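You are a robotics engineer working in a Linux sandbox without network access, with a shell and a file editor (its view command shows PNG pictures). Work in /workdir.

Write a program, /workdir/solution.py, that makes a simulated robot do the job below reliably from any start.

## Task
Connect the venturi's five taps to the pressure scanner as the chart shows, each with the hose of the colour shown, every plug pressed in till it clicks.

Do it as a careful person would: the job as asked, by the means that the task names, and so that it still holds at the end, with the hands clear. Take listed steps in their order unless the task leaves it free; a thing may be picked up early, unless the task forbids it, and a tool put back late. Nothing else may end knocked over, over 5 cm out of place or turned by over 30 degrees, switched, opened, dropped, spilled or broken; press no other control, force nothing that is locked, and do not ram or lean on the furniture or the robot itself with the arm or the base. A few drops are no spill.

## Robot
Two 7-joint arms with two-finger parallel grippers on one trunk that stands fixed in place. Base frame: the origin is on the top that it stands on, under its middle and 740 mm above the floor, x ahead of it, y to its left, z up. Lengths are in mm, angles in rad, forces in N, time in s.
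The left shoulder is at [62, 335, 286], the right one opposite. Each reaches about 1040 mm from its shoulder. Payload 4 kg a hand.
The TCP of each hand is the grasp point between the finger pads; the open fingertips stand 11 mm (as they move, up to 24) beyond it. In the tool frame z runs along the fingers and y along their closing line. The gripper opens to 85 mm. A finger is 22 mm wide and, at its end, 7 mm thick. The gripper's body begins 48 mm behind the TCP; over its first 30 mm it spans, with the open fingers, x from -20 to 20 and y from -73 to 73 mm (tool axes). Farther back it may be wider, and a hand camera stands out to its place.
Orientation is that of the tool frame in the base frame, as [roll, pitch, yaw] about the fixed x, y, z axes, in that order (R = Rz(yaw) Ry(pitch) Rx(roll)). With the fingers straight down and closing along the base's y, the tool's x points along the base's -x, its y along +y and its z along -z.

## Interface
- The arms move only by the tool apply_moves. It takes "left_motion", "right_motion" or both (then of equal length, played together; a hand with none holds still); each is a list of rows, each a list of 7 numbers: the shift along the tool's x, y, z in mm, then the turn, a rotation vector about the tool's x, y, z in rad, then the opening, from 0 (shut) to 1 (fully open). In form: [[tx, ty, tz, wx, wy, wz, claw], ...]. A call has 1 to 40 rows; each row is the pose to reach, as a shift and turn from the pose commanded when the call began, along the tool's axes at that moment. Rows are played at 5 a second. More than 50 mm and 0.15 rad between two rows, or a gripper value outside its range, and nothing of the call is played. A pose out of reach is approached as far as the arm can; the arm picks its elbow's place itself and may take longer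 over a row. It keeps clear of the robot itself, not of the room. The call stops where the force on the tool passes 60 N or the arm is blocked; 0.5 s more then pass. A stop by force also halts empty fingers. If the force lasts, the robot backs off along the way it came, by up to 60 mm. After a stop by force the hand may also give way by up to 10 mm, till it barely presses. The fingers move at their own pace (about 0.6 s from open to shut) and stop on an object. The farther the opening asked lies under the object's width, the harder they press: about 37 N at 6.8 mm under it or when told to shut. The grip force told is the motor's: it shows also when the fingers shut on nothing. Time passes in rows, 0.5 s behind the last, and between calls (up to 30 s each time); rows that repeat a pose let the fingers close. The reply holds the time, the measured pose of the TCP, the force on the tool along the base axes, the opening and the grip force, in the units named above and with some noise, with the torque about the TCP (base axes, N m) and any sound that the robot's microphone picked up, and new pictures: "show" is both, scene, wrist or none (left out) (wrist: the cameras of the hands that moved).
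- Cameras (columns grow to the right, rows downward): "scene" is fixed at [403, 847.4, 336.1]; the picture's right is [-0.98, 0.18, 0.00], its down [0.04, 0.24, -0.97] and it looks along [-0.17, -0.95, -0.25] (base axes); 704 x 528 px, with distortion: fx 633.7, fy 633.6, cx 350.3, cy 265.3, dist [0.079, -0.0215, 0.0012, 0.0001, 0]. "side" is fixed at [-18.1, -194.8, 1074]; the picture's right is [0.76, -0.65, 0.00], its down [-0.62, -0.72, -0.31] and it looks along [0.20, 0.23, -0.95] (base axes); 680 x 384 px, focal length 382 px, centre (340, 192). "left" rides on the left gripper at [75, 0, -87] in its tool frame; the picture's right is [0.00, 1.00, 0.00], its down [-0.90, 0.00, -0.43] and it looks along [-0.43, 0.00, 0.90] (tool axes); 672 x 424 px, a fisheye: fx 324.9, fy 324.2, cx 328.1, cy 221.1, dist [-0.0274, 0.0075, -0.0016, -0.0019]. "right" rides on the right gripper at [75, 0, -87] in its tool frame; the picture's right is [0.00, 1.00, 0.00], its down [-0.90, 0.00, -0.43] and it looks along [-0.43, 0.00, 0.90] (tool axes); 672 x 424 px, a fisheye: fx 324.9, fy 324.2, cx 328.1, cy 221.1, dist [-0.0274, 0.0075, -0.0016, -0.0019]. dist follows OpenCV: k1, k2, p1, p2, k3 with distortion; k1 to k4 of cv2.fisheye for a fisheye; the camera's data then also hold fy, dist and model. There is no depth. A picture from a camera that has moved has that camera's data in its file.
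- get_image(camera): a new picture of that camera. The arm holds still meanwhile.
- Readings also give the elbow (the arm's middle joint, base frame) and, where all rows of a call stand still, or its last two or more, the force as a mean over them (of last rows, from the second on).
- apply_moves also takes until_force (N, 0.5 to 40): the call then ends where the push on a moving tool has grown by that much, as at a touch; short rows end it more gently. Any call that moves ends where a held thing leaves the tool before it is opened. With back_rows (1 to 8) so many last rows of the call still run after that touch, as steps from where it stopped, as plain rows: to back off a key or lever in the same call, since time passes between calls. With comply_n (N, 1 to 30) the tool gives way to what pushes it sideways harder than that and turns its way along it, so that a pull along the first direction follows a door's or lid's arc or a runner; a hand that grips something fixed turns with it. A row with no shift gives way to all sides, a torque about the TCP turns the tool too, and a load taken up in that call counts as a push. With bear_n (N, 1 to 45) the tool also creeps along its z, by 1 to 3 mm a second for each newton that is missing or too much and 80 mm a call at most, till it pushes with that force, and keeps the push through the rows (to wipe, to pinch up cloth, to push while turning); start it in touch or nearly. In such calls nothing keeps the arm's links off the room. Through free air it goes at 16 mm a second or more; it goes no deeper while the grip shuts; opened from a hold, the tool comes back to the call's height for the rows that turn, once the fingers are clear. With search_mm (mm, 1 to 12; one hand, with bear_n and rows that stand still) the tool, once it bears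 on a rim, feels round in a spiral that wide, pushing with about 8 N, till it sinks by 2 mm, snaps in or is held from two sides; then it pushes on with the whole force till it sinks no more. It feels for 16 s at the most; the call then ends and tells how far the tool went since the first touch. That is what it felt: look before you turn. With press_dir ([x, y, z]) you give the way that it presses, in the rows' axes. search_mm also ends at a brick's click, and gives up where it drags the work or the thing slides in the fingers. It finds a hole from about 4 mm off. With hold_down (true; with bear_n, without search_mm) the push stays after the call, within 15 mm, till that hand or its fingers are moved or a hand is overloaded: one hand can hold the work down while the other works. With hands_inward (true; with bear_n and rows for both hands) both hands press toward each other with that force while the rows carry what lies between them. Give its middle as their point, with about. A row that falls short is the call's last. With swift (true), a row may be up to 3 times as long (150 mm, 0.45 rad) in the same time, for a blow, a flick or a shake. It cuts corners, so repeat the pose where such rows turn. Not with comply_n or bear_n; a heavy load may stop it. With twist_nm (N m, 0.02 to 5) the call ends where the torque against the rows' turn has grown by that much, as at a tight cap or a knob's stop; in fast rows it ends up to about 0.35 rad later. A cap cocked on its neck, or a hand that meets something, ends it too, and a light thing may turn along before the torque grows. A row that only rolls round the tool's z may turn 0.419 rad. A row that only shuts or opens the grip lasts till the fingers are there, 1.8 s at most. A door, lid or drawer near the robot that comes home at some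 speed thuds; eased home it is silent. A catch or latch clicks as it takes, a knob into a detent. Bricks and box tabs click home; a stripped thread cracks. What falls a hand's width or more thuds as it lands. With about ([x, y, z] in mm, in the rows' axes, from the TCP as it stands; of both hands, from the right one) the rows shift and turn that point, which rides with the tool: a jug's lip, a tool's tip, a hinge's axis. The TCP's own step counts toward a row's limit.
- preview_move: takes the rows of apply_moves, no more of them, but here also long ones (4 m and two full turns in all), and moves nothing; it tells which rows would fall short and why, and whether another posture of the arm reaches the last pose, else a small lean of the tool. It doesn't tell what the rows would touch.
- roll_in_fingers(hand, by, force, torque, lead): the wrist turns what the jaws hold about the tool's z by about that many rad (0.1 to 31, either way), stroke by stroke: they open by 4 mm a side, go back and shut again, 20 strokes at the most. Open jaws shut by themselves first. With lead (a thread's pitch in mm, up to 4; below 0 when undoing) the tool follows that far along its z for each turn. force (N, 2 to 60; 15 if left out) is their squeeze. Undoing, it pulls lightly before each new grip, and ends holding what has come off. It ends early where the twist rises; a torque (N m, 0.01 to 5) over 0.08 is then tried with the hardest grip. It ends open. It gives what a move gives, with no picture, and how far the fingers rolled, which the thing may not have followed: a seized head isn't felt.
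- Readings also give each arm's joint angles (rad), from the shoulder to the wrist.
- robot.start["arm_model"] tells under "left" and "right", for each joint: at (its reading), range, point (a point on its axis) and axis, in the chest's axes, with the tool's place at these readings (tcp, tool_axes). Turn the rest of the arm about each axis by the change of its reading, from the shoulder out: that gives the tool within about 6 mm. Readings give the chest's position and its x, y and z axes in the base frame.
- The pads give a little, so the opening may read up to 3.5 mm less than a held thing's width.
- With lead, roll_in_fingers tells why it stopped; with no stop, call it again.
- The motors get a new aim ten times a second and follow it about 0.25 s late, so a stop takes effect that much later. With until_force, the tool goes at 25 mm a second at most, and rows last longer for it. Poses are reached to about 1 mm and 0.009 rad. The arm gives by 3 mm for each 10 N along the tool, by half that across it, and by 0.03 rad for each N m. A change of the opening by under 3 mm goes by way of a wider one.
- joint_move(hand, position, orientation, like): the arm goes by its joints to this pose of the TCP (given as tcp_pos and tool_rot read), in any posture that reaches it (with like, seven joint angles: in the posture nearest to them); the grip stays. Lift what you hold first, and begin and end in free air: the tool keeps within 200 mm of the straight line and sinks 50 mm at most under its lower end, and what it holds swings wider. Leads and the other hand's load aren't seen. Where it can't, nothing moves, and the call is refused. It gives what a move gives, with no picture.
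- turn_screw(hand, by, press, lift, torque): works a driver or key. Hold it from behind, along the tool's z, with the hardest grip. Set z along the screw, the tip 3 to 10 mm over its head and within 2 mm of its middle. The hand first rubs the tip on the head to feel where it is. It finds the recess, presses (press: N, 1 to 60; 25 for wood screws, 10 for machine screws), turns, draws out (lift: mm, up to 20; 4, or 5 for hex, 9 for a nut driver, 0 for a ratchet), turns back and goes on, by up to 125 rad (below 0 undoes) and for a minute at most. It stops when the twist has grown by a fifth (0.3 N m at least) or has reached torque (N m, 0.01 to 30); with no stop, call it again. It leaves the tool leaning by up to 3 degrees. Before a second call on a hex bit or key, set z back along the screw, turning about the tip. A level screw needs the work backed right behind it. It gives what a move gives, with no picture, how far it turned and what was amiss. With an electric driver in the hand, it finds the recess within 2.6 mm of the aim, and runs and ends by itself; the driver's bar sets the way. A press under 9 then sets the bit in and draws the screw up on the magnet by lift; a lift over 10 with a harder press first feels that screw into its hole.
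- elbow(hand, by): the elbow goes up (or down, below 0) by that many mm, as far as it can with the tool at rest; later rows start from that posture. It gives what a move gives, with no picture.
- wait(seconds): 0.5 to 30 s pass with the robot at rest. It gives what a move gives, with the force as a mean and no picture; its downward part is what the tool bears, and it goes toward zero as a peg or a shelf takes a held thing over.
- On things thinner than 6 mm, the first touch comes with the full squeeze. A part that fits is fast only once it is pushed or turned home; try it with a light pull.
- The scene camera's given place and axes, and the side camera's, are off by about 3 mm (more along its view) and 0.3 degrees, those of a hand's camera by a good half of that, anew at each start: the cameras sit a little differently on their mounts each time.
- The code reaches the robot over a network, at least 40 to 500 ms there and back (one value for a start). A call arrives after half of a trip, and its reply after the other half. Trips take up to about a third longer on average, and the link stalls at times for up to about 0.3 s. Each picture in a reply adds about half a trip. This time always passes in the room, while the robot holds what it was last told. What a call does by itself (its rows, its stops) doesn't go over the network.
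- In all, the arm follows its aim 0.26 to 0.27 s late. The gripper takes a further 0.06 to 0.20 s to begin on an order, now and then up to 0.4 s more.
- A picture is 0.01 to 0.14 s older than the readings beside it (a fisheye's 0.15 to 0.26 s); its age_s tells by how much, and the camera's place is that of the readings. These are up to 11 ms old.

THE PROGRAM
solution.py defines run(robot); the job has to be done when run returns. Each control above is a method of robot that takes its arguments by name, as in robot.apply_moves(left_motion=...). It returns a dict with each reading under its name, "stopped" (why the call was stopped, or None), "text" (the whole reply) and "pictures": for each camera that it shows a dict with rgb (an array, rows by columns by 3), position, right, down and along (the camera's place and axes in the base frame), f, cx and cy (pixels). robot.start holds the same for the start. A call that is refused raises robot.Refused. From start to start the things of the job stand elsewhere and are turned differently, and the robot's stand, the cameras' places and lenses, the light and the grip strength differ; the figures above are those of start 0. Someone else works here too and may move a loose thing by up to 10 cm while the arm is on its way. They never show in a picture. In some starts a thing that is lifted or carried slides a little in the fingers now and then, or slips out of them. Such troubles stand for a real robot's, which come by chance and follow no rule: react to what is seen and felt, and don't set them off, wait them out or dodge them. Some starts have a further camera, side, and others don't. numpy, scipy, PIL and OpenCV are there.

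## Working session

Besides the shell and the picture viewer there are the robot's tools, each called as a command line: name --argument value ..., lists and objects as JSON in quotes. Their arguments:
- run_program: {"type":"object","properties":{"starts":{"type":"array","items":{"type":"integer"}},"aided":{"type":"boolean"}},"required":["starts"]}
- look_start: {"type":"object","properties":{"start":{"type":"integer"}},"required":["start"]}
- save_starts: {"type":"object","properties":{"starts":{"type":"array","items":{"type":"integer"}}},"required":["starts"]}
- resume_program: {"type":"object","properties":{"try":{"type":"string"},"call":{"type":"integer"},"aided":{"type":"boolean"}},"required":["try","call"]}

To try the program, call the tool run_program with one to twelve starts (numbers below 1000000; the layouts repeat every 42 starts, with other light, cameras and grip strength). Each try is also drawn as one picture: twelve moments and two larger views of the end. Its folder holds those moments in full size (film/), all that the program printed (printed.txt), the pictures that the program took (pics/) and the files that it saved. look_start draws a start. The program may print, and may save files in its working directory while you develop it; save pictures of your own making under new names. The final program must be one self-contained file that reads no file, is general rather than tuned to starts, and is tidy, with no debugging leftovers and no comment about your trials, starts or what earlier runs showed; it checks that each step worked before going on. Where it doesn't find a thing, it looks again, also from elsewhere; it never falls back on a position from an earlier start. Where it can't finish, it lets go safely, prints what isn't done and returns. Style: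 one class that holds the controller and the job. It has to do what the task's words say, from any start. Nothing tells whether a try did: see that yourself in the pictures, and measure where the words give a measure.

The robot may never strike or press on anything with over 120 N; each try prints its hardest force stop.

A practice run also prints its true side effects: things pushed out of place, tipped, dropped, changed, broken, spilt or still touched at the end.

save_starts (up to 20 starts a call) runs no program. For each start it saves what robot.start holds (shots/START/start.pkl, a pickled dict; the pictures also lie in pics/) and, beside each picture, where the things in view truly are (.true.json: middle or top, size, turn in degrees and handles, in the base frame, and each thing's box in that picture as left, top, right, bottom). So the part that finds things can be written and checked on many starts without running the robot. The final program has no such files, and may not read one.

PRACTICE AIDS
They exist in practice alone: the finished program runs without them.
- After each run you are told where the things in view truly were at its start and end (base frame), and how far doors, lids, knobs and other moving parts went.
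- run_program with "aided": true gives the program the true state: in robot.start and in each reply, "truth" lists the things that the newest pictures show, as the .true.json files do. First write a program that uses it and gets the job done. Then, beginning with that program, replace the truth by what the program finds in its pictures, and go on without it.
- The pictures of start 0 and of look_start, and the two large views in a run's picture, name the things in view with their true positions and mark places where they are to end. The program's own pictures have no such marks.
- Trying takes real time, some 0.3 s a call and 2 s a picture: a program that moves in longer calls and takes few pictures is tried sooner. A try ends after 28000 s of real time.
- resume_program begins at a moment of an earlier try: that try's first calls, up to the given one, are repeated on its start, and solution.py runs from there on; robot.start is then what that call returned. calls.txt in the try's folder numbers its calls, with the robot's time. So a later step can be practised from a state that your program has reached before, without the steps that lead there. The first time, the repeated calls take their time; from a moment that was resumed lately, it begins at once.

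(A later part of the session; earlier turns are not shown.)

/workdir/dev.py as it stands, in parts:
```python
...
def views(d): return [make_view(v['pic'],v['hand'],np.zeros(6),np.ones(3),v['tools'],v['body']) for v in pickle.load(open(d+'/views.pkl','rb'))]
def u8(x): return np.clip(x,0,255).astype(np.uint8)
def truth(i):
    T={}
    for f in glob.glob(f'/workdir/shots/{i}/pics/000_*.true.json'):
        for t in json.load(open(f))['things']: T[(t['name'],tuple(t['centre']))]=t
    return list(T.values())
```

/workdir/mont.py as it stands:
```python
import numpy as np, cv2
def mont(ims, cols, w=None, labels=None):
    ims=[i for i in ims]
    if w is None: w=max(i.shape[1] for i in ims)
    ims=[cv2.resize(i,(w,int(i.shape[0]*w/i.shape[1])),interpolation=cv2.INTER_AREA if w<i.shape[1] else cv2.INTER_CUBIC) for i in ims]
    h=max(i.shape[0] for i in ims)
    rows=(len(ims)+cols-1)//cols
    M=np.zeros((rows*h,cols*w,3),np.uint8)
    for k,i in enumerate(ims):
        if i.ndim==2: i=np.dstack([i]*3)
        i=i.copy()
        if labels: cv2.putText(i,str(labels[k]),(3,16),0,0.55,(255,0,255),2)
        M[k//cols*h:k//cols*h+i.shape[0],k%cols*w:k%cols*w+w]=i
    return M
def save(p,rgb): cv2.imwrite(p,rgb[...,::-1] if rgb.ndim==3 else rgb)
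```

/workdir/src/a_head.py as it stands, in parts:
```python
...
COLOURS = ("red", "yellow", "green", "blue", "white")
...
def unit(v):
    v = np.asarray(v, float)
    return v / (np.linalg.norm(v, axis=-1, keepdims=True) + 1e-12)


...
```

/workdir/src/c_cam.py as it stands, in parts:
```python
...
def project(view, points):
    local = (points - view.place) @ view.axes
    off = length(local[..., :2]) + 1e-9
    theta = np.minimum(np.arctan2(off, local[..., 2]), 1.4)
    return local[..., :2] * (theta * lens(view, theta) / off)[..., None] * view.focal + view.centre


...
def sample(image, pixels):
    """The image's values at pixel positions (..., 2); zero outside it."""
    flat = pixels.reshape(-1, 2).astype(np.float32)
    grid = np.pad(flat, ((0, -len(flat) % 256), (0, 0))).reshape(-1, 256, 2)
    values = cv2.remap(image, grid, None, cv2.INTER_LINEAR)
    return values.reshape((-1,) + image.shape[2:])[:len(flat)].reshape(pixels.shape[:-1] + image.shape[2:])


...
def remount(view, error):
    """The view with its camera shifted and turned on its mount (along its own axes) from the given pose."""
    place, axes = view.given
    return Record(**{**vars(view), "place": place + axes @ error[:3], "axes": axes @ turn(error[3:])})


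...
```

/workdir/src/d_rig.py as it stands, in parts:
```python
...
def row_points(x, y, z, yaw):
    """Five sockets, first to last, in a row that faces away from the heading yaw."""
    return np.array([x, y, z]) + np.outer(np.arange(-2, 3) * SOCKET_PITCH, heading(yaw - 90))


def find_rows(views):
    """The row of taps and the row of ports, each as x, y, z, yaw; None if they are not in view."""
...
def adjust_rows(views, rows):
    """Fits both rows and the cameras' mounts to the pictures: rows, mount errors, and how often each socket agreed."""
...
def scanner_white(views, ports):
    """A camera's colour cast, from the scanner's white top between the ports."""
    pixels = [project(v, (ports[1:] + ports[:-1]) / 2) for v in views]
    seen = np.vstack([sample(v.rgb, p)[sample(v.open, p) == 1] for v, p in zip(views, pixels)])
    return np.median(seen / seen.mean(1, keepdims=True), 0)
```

```bash
cd /workdir && cat mock.py dev.py show.py t4.py; cat base.py | head -80; ls runs runs/008_start3 shots/3
```

```text
import pickle,json,numpy as np
from scipy.spatial.transform import Rotation
class Mock:
    class Refused(Exception): pass
    def __init__(s,G,i):
        s.G=G; s.start=pickle.load(open(f'/workdir/shots/{i}/start.pkl','rb')); s.r=dict(s.start)
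        T={}
        for c in s.start['pictures']:
            for t in json.load(open(f'/workdir/shots/{i}/pics/000_{c}.true.json'))['things']: T[(t['name'],tuple(t['centre']))]=t
        s.start['truth']=s.r['truth']=list(T.values())
        s.arms={h:G['arm_from_model'](s.start['arm_model'][h],np.array(s.start['chest position']),np.array(s.start['chest axes'])) for h in('left','right')}
    def setq(s,h,q):
        p,R,_,_=s.G['forward'](s.arms[h],q); s.r=dict(s.r); s.r[h+'_joint angles']=list(q[0]); s.r[h+'_tcp_pos']=list(p[0]); s.r[h+'_tool_rot']=list(Rotation.from_matrix(R[0]).as_euler('xyz'))
    def joint_move(s,hand,position,orientation,like):
        s.r['clock']+=1+abs(np.array(like)-s.r[hand+'_joint angles']).max()/0.6; s.setq(hand,np.array([like])); return s.r
    def apply_moves(s,**kw):
        for h in('left','right'):
            if h+'_motion' in kw:
                q=np.array([s.r[h+'_joint angles']]); p,R,_,_=s.G['forward'](s.arms[h],q)
                for row in kw[h+'_motion']:
                    q,m=s.G['follow'](s.arms[h],q,p[0]+R[0]@row[:3],R[0]@s.G['turn'](row[3:6]),4)
                    if s.G['joint_room'](s.arms[h],q)[0]<0 or m[0]>2: print('MOCK LIMIT',h,q.round(2),m)
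                s.setq(h,q); s.r[h+'_grip_width']=max(16,85*row[6])
        return s.r
    def wait(s,seconds): return s.r
    def get_image(s,camera): return dict(text='',pictures={camera:s.start['pictures'][camera]},truth=s.r['truth'])
import glob,pickle,json,sys,time
for f in sorted(glob.glob('/workdir/src/[a-l]_*.py')): exec(compile(open(f).read(),f,'exec'))
from mont import *
np.set_printoptions(precision=2,suppress=True,linewidth=170)
def views(d): return [make_view(v['pic'],v['hand'],np.zeros(6),np.ones(3),v['tools'],v['body']) for v in pickle.load(open(d+'/views.pkl','rb'))]
def u8(x): return np.clip(x,0,255).astype(np.uint8)
def truth(i):
    T={}
    for f in glob.glob(f'/workdir/shots/{i}/pics/000_*.true.json'):
        for t in json.load(open(f))['things']: T[(t['name'],tuple(t['centre']))]=t
    return list(T.values())
import sys,glob,cv2
from mont import *
# usage: show.py rundir cols width name1 name2 ...
d,cols,w=sys.argv[1],int(sys.argv[2]),int(sys.argv[3])
fs=[]
for n in sys.argv[4:]: fs+=sorted(glob.glob(f'{d}/{n}*.png'))+sorted(glob.glob(f'{d}/{n}*.jpg'))
cv2.imwrite('tmp/a.png',mont([cv2.imread(f) for f in fs],cols,w,[f.split('/')[-1][:-4] for f in fs]))
import glob,time,sys
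src=''.join(open(f).read() for f in sorted(glob.glob('src/*.py')));exec(src)
from mock import *
np.set_printoptions(precision=2,suppress=True,linewidth=170)
for (x,y,cx) in [(205,210,390),(255,110,460),(255,210,450),(205,110,400),(205,160,420)]:
    j=HoseJob(Mock(globals(),0))
    T,P=row_points(x,y,50.7,0),row_points(x+120,y,49.2,0)
    j.sockets={c:(T[a],P[b]) for c,(a,b) in zip(COLOURS,[(0,1),(1,3),(2,0),(3,4),(4,2)])}
    I=np.eye(3)
    j.boxes=[chart_box(np.array([cx,y,0.]),0.),(np.array([x,y,25.]),I,np.array([25,180,28.])),(np.array([x+120,y,25.]),I,np.array([42,150,25.]))]
    j.rig_box=(np.array([x+55,y,0.]),I,np.array([110,190,50.]))
    t=time.time();o=j.choose_order();print(x,y,o,[round(float(j.table.get((c,frozenset(o[:i])),99)),1) for i,c in enumerate(o)],round(time.time()-t,1))
    for c in o:
        out=[]
        for h in HANDS:
            for sg in (1,-1):
                j.held[h]=planned_grip(42,True);t=time.time()
                try:
                    p=j.plan_meeting(c,h,Record(centre=np.array([-90,40*sg,185.])))
                    out.append(f"{p.cost:.1f} {'LR'[int(p.socket['left'][0]>x+50)]}tap L{p.lean['left']:.0f} R{p.lean['right']:.0f}")
                except RuntimeError as e: out.append('FAIL')
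        print('  ',c,out,round(time.time()-t,1)); j.done.append(c)
import numpy as np, cv2, json, glob
from scipy.spatial.transform import Rotation as Rot
np.set_printoptions(precision=2,suppress=True,linewidth=160)
def unit(v):
    v=np.asarray(v,float); return v/np.linalg.norm(v,axis=-1,keepdims=True)
def frame(z,x):
    z=unit(z);x=np.array(x,float);x=unit(x-z*(x@z))
    return np.c_[x,np.cross(z,x),z]
class View:
    def __init__(s,d):
        s.rgb=np.ascontiguousarray(d['rgb']); s.pos=np.array(d['position'],float)
        s.R=np.array([d['right'],d['down'],d['along']],float).T
        s.f=np.array([d['f'],d.get('fy',d['f'])]); s.c=np.array([d['cx'],d['cy']]); s.model=d.get('model'); s.k=np.array(d.get('dist',[0]*5),float)
    def project(s,P):
        q=(np.asarray(P,float)-s.pos)@s.R
        if s.model=='fisheye':
            r=np.hypot(q[...,0],q[...,1])+1e-9; t=np.arctan2(r,q[...,2]); t2=t*t;k=s.k
            d=t*(1+t2*(k[0]+t2*(k[1]+t2*(k[2]+t2*k[3]))))
            return q[...,:2]*(d/r)[...,None]*s.f+s.c
        x=q[...,0]/q[...,2];y=q[...,1]/q[...,2];r2=x*x+y*y;k=s.k
        m=1+r2*(k[0]+r2*(k[1]+r2*k[4]))
        return np.stack([x*m+2*k[2]*x*y+k[3]*(r2+2*x*x),y*m+k[2]*(r2+2*y*y)+2*k[3]*x*y],-1)*s.f+s.c
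    def ray(s,uv):
        m=(np.asarray(uv,float)-s.c)/s.f; d=np.linalg.norm(m,axis=-1)+1e-9;k=s.k
        t=d.copy()
        for _ in range(8):
            t2=t*t; t=d/(1+t2*(k[0]+t2*(k[1]+t2*(k[2]+t2*k[3]))))
        return np.concatenate([m*(np.sin(t)/d)[...,None],np.cos(t)[...,None]],-1)@s.R.T
    def on(s,uv,n,c):
        r=s.ray(uv); n=np.array(n,float); return s.pos+r*((c-s.pos@n)/(r@n))[...,None]
def load(p):
    p=glob.glob(p+'*.png')[0][:-4]
    d=json.load(open(p+'.json')); d['rgb']=cv2.imread(p+'.png')[...,::-1]; return View(d)
def tri(obs):
    A=np.zeros((3,3));b=np.zeros(3)
    for v,uv in obs:
        r=v.ray(uv);M=np.eye(3)-np.outer(r,r);A+=M;b+=M@v.pos
    return np.linalg.solve(A,b)
def ortho(v,o,ex,ey,nx,ny):
    g=np.array(o,float)+np.arange(nx)[None,:,None]*np.array(ex,float)+np.arange(ny)[:,None,None]*np.array(ey,float)
    uv=v.project(g).astype(np.float32); return cv2.remap(v.rgb,uv[...,0],uv[...,1],cv2.INTER_LINEAR)
def rotv(v): return Rot.from_rotvec(v).as_matrix()
Z=np.array([0,0,1.])
def hdg(deg): return np.array([np.cos(np.radians(deg)),np.sin(np.radians(deg)),0])
class Ex:
    def __init__(s,robot):
        s.robot=robot; s.r=robot.start; s.cmd={h:s.pose(h) for h in('left','right')}; s.g={h:(0 if s.r[h+'_grasp_force']>5 else min(1,s.r[h+'_grip_width']/85)) for h in s.cmd}
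    def pose(s,h): return np.array(s.r[h+'_tcp_pos'],float),Rot.from_euler('xyz',s.r[h+'_tool_rot']).as_matrix()
    def log(s,h,tag=''):
        r=s.r
        print(tag,r['clock'],h,r[h+'_tcp_pos'],'F',r[h+'_force'],'w',r[h+'_grip_width'],r[h+'_grasp_force'],'q',r[h+'_joint angles'],(r['stopped'] or '')[:90],[l for l in r['text'].split('\n') if not l.startswith(('left_','right_','chest','clock','truth','stopped','left joints','right joints'))])
    def jm(s,h,p,R,like=None):
        kw={} if like is None else dict(like=list(map(float,like)))
        s.r=s.robot.joint_move(hand=h,position=list(map(float,p)),orientation=list(Rot.from_matrix(R).as_euler('xyz')),**kw); s.cmd[h]=(np.array(p,float),R); s.log(h,'jm')
    def mv(s,h,p=None,R=None,g=None,step=30,turn=0.12,hold=0,**kw):
        p0,R0=s.cmd[h]; p=p0 if p is None else np.array(p,float); R=R0 if R is None else R
        if g is not None: s.g[h]=g
        d=R0.T@(p-p0); w=Rot.from_matrix(R0.T@R).as_rotvec()
        n=int(max(1,np.ceil(np.linalg.norm(d)/step),np.ceil(np.linalg.norm(w)/turn)))
        rows=[[*(d*k/n),*(w*k/n),s.g[h]] for k in list(range(1,n+1))+[n]*hold]
        s.r=s.robot.apply_moves(**{h+'_motion':[[float(x) for x in r] for r in rows]},**kw)
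        s.cmd[h]=s.pose(h)
        s.log(h,'mv')
    def pic(s,c,col=None):
        r=s.robot.get_image(camera=c)
        if col: print([(t['centre'],t.get('yaw'),t.get('tilt')) for t in r.get('truth',[]) if t['name'].startswith(col+' hose')])
        return View(r['pictures'][c])
def grasp_frame(a,lean,phi):
    # a: plug axis; lean: direction (perp. to a) where the wrist is ; camera on the tip side
    z=np.cos(phi)*a-np.sin(phi)*lean
    return frame(z,a)

import sys
def quiet():
    sys.stdout=open('log.txt','w',buffering=1)
runs:
003_start0
004_start0
005_start0
006_start0
007_start1
008_start11
008_start16
008_start17
008_start3
008_start4
008_start7

runs/008_start3:
calls.txt
film
film.png
log.txt
pics
printed.txt
solution.py
views.pkl

shots/3:
pics
start.pkl
```

View /workdir/start0/pics/000_side.png

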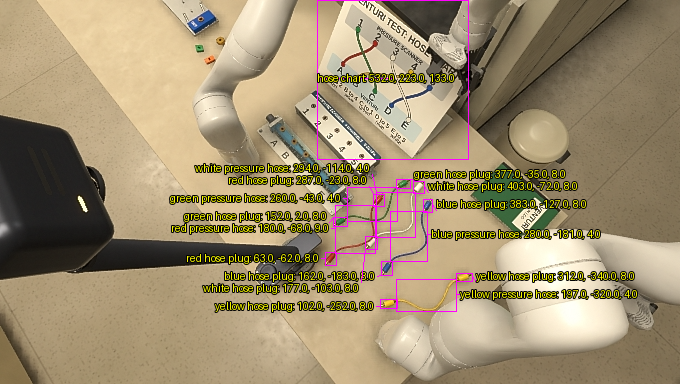

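```bash
cd /workdir && cat mont.py; ls runs/008_start3/pics runs/004_start0/pics runs/005_start0/pics | head -100; python3 -c "
from dev import *
T=truth(3)
for t in T: print(t)
" | cut -c1-600
```

```text
import numpy as np, cv2
def mont(ims, cols, w=None, labels=None):
    ims=[i for i in ims]
    if w is None: w=max(i.shape[1] for i in ims)
    ims=[cv2.resize(i,(w,int(i.shape[0]*w/i.shape[1])),interpolation=cv2.INTER_AREA if w<i.shape[1] else cv2.INTER_CUBIC) for i in ims]
    h=max(i.shape[0] for i in ims)
    rows=(len(ims)+cols-1)//cols
    M=np.zeros((rows*h,cols*w,3),np.uint8)
    for k,i in enumerate(ims):
        if i.ndim==2: i=np.dstack([i]*3)
        i=i.copy()
        if labels: cv2.putText(i,str(labels[k]),(3,16),0,0.55,(255,0,255),2)
        M[k//cols*h:k//cols*h+i.shape[0],k%cols*w:k%cols*w+w]=i
    return M
def save(p,rgb): cv2.imwrite(p,rgb[...,::-1] if rgb.ndim==3 else rgb)
runs/004_start0/pics:
000_left.json
000_left.png
000_right.json
000_right.png
000_scene.json
000_scene.png
000_side.json
000_side.png
005_right.json
005_right.png
007_right.json
007_right.png
009_right.json
009_right.png
011_scene.json
011_scene.png
013_scene.json
013_scene.png
015_scene.json
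015_scene.png
019_scene.json
019_scene.png
020_right.json
020_right.png
021_scene.json
021_scene.png
022_scene.json
022_scene.png
024_scene.json
024_scene.png
025_scene.json
025_scene.png
028_scene.json
028_scene.png
029_right.json
029_right.png
031_right.json
031_right.png
034_right.json
034_right.png
038_right.json
038_right.png
039_scene.json
039_scene.png

runs/005_start0/pics:
027_scene.json
027_scene.png
032_right.json
032_right.png
034_left.json
034_left.png
050_right.json
050_right.png
051_left.json
051_left.png
062_right.json
062_right.png
063_scene.json
063_scene.png
064_left.json
064_left.png

runs/008_start3/pics:
000_left.json
000_left.png
000_right.json
000_right.png
000_scene.json
000_scene.png
000_side.json
000_side.png
011_left.json
011_left.png
015_left.json
015_left.png
020_left.json
020_left.png
026_left.json
026_left.png
034_right.json
034_right.png
042_right.json
042_right.png
047_right.json
047_right.png
{'name': 'red pressure hose', 'centre': [430.0, -46.0, 4.0], 'corners': [[521.0, -41.0, 8.0], [351.0, 1.0, 8.0], [351.0, 1.0, 8.0], [521.0, -41.0, 8.0]], 'top_z': 8.0, 'box': [190, -11, 264, 132]}
{'name': 'red hose plug', 'centre': [325.0, 8.0, 8.0], 'size': [16.0, 16.0, 38.0], 'yaw': -104.0, 'tilt': 90, 'foot_top_z': [0.0, 16.0], 'box': [256, -45, 277, -9]}
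{'name': 'red hose plug', 'centre': [547.0, -47.0, 8.0], 'size': [16.0, 16.0, 38.0], 'yaw': -104.0, 'tilt': 90, 'foot_top_z': [0.0, 16.0], 'box': [219, 127, 235, 163]}
{'name': 'yellow pressure hose', 'centre': [226.0, -288.0, 4.0], 'corners': [[318.0, -284.0, 8.0], [147.0, -240.0, 8.0], [147.0, -240.0, 8.0], [318.0, -284.0, 8.0]], 'top_z': 8.0, 'box': [38, -99, 138, 34]}
{'name': 'yellow hose plug', 'centre': [122.0, -234.0, 8.0], 'size': [16.0, 16.0, 38.0], 'yaw': -104.0, 'tilt': 90, 'foot_top_z': [0.0, 16.0]}
{'name': 'yellow hose plug', 'centre': [343.0, -291.0, 8.0], 'size': [16.0, 16.0, 38.0], 'yaw': -104.0, 'tilt': 90, 'foot_top_z': [0.0, 16.0], 'box': [61, 8, 86, 48]}
{'name': 'green pressure hose', 'centre': [357.0, -59.0, 8.0], 'corners': [[447.0, -38.0, 8.0], [270.0, -27.0, 8.0], [270.0, -27.0, 8.0], [447.0, -38.0, 8.0]], 'top_z': 11.0, 'box': [173, -66, 254, 75]}
{'name': 'green hose plug', 'centre': [244.0, -26.0, 8.0], 'size': [16.0, 16.0, 38.0], 'yaw': -93.0, 'tilt': 90, 'foot_top_z': [-1.0, 17.0], 'box': [230, -94, 255, -62]}
{'name': 'green hose plug', 'centre': [473.0, -40.0, 8.0], 'size': [16.0, 16.0, 38.0], 'yaw': -95.0, 'tilt': 90, 'foot_top_z': [-2.0, 17.0], 'box': [219, 67, 238, 106]}
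{'name': 'blue pressure hose', 'centre': [311.0, -250.0, 4.0], 'corners': [[397.0, -216.0, 8.0], [397.0, -216.0, 8.0], [221.0, -230.0, 8.0], [221.0, -230.0, 8.0]], 'top_z': 8.0, 'box': [57, -73, 158, 71]}
{'name': 'blue hose plug', 'centre': [195.0, -232.0, 8.0], 'size': [16.0, 16.0, 38.0], 'yaw': -86.0, 'tilt': 90, 'foot_top_z': [0.0, 16.0], 'box': [90, -85, 130, -43]}
{'name': 'blue hose plug', 'centre': [423.0, -214.0, 8.0], 'size': [16.0, 16.0, 38.0], 'yaw': -86.0, 'tilt': 90, 'foot_top_z': [0.0, 16.0], 'box': [98, 48, 123, 88]}
{'name': 'white pressure hose', 'centre': [378.0, -134.0, 4.0], 'corners': [[462.0, -97.0, 8.0], [462.0, -97.0, 8.0], [287.0, -117.0, 8.0], [287.0, -117.0, 8.0]], 'top_z': 8.0, 'box': [125, -49, 216, 95]}
{'name': 'white hose plug', 'centre': [261.0, -120.0, 8.0], 'size': [16.0, 16.0, 38.0], 'yaw': -83.0, 'tilt': 90, 'foot_top_z': [0.0, 16.0], 'box': [155, -70, 188, -33]}
{'name': 'white hose plug', 'centre': [488.0, -94.0, 8.0], 'size': [16.0, 16.0, 38.0], 'yaw': -83.0, 'tilt': 90, 'foot_top_z': [0.0, 16.0], 'box': [178, 83, 199, 122]}
{'name': 'hose chart', 'centre': [594.0, 228.0, 133.0], 'size': [420.0, 193.0, 265.0], 'yaw': -91.0, 'tilt': 0, 'foot_top_z': [0.0, 265.0], 'box': [229, 106, 666, 396]}
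```

```bash
cd /workdir && python3 -c "
from dev import *
ims=[]
for s in (3,4,7,11,16,17):
    V=views(f'runs/008_start{s}')
    ims.append(u8(V[6].rgb)[...,::-1])
cv2.imwrite('tmp/a.png',mont(ims,2,672,[str(i) for i in (3,4,7,11,16,17)]))
"
```

```text
(no output)
```

View /workdir/tmp/a.png

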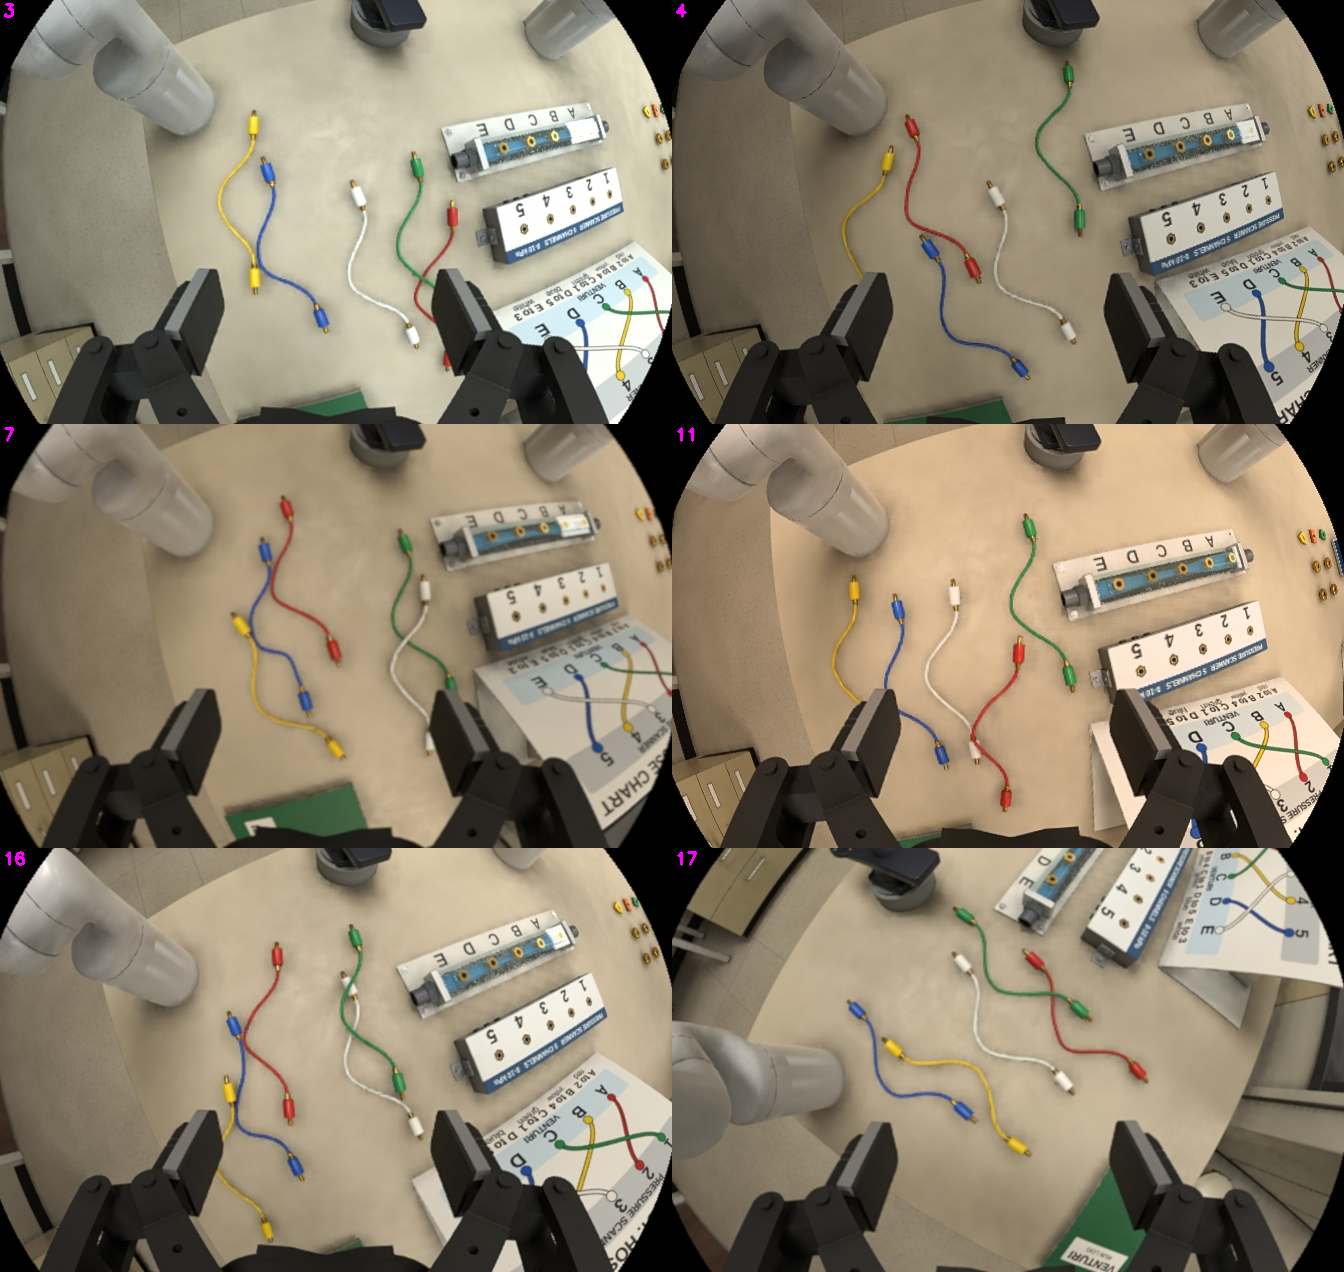

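```bash
cd /workdir && python3 show.py runs/005_start0/pics 3 560 032 034 050 051 062 064 && cp tmp/a.png tmp/b.png && python3 -c "
from dev import *
for s in (3,4,7,11,16,17):
    V=views(f'runs/008_start{s}')
    rows=find_rows(V[1:3]); rows,err,ag=adjust_rows(V[1:6],rows)
    w=scanner_white(V[4:6],row_points(*rows[1]))
    v=remount(V[6],err['right']); rgb=v.rgb/w
    out=[]
    for c in COLOURS:
        ps=np.array([t['centre'] for t in truth(s) if t['name']==c+' hose plug'])
        if len(ps)<2: continue
        p=ps[ps[:,0].argmin()]; p=p+6*unit(ps.mean(0)-p)
        out.append(c[0]+str(sample(rgb.astype(np.float32),project(v,p[None]))[0].round()))
    print(s,w,*out,'table',np.median(rgb[100:300,250:400].reshape(-1,3),0).round())
"
```

```text
3 [0.99 1.02 0.99] r[201.  63.  57.] y[258. 232.  76.] g[ 61. 153.  91.] b[ 78. 117. 215.] w[258. 250. 256.] table [212. 200. 180.]
4 [1.04 1.02 0.94] r[175.  80.  79.] y[189. 159.  36.] g[ 54. 109.  71.] b[ 53.  82. 158.] w[195. 194. 193.] table [153. 143. 129.]
7 [1.07 1.02 0.92] r[174.  73.  70.] y[217. 187.  54.] g[ 56. 123.  76.] b[ 65.  96. 177.] w[190. 189. 187.] table [166. 155. 139.]
11 [1.11 1.   0.89] r[188.  54.  45.] y[210. 179.  53.] g[ 75. 155.  98.] b[ 77. 117. 210.] w[230. 231. 238.] table [193. 180. 160.]
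16 [1.03 1.01 0.96] r[204.  88.  86.] y[237. 203.  48.] g[ 88. 161. 110.] b[ 75. 110. 198.] w[ 68. 121.  80.] table [183. 170. 152.]
17 [1.04 1.01 0.95] r[177.  59.  54.] y[233. 198.  56.] g[ 77. 147.  98.] b[ 82. 114. 197.] w[233. 233. 232.] table [181. 170. 153.]
```

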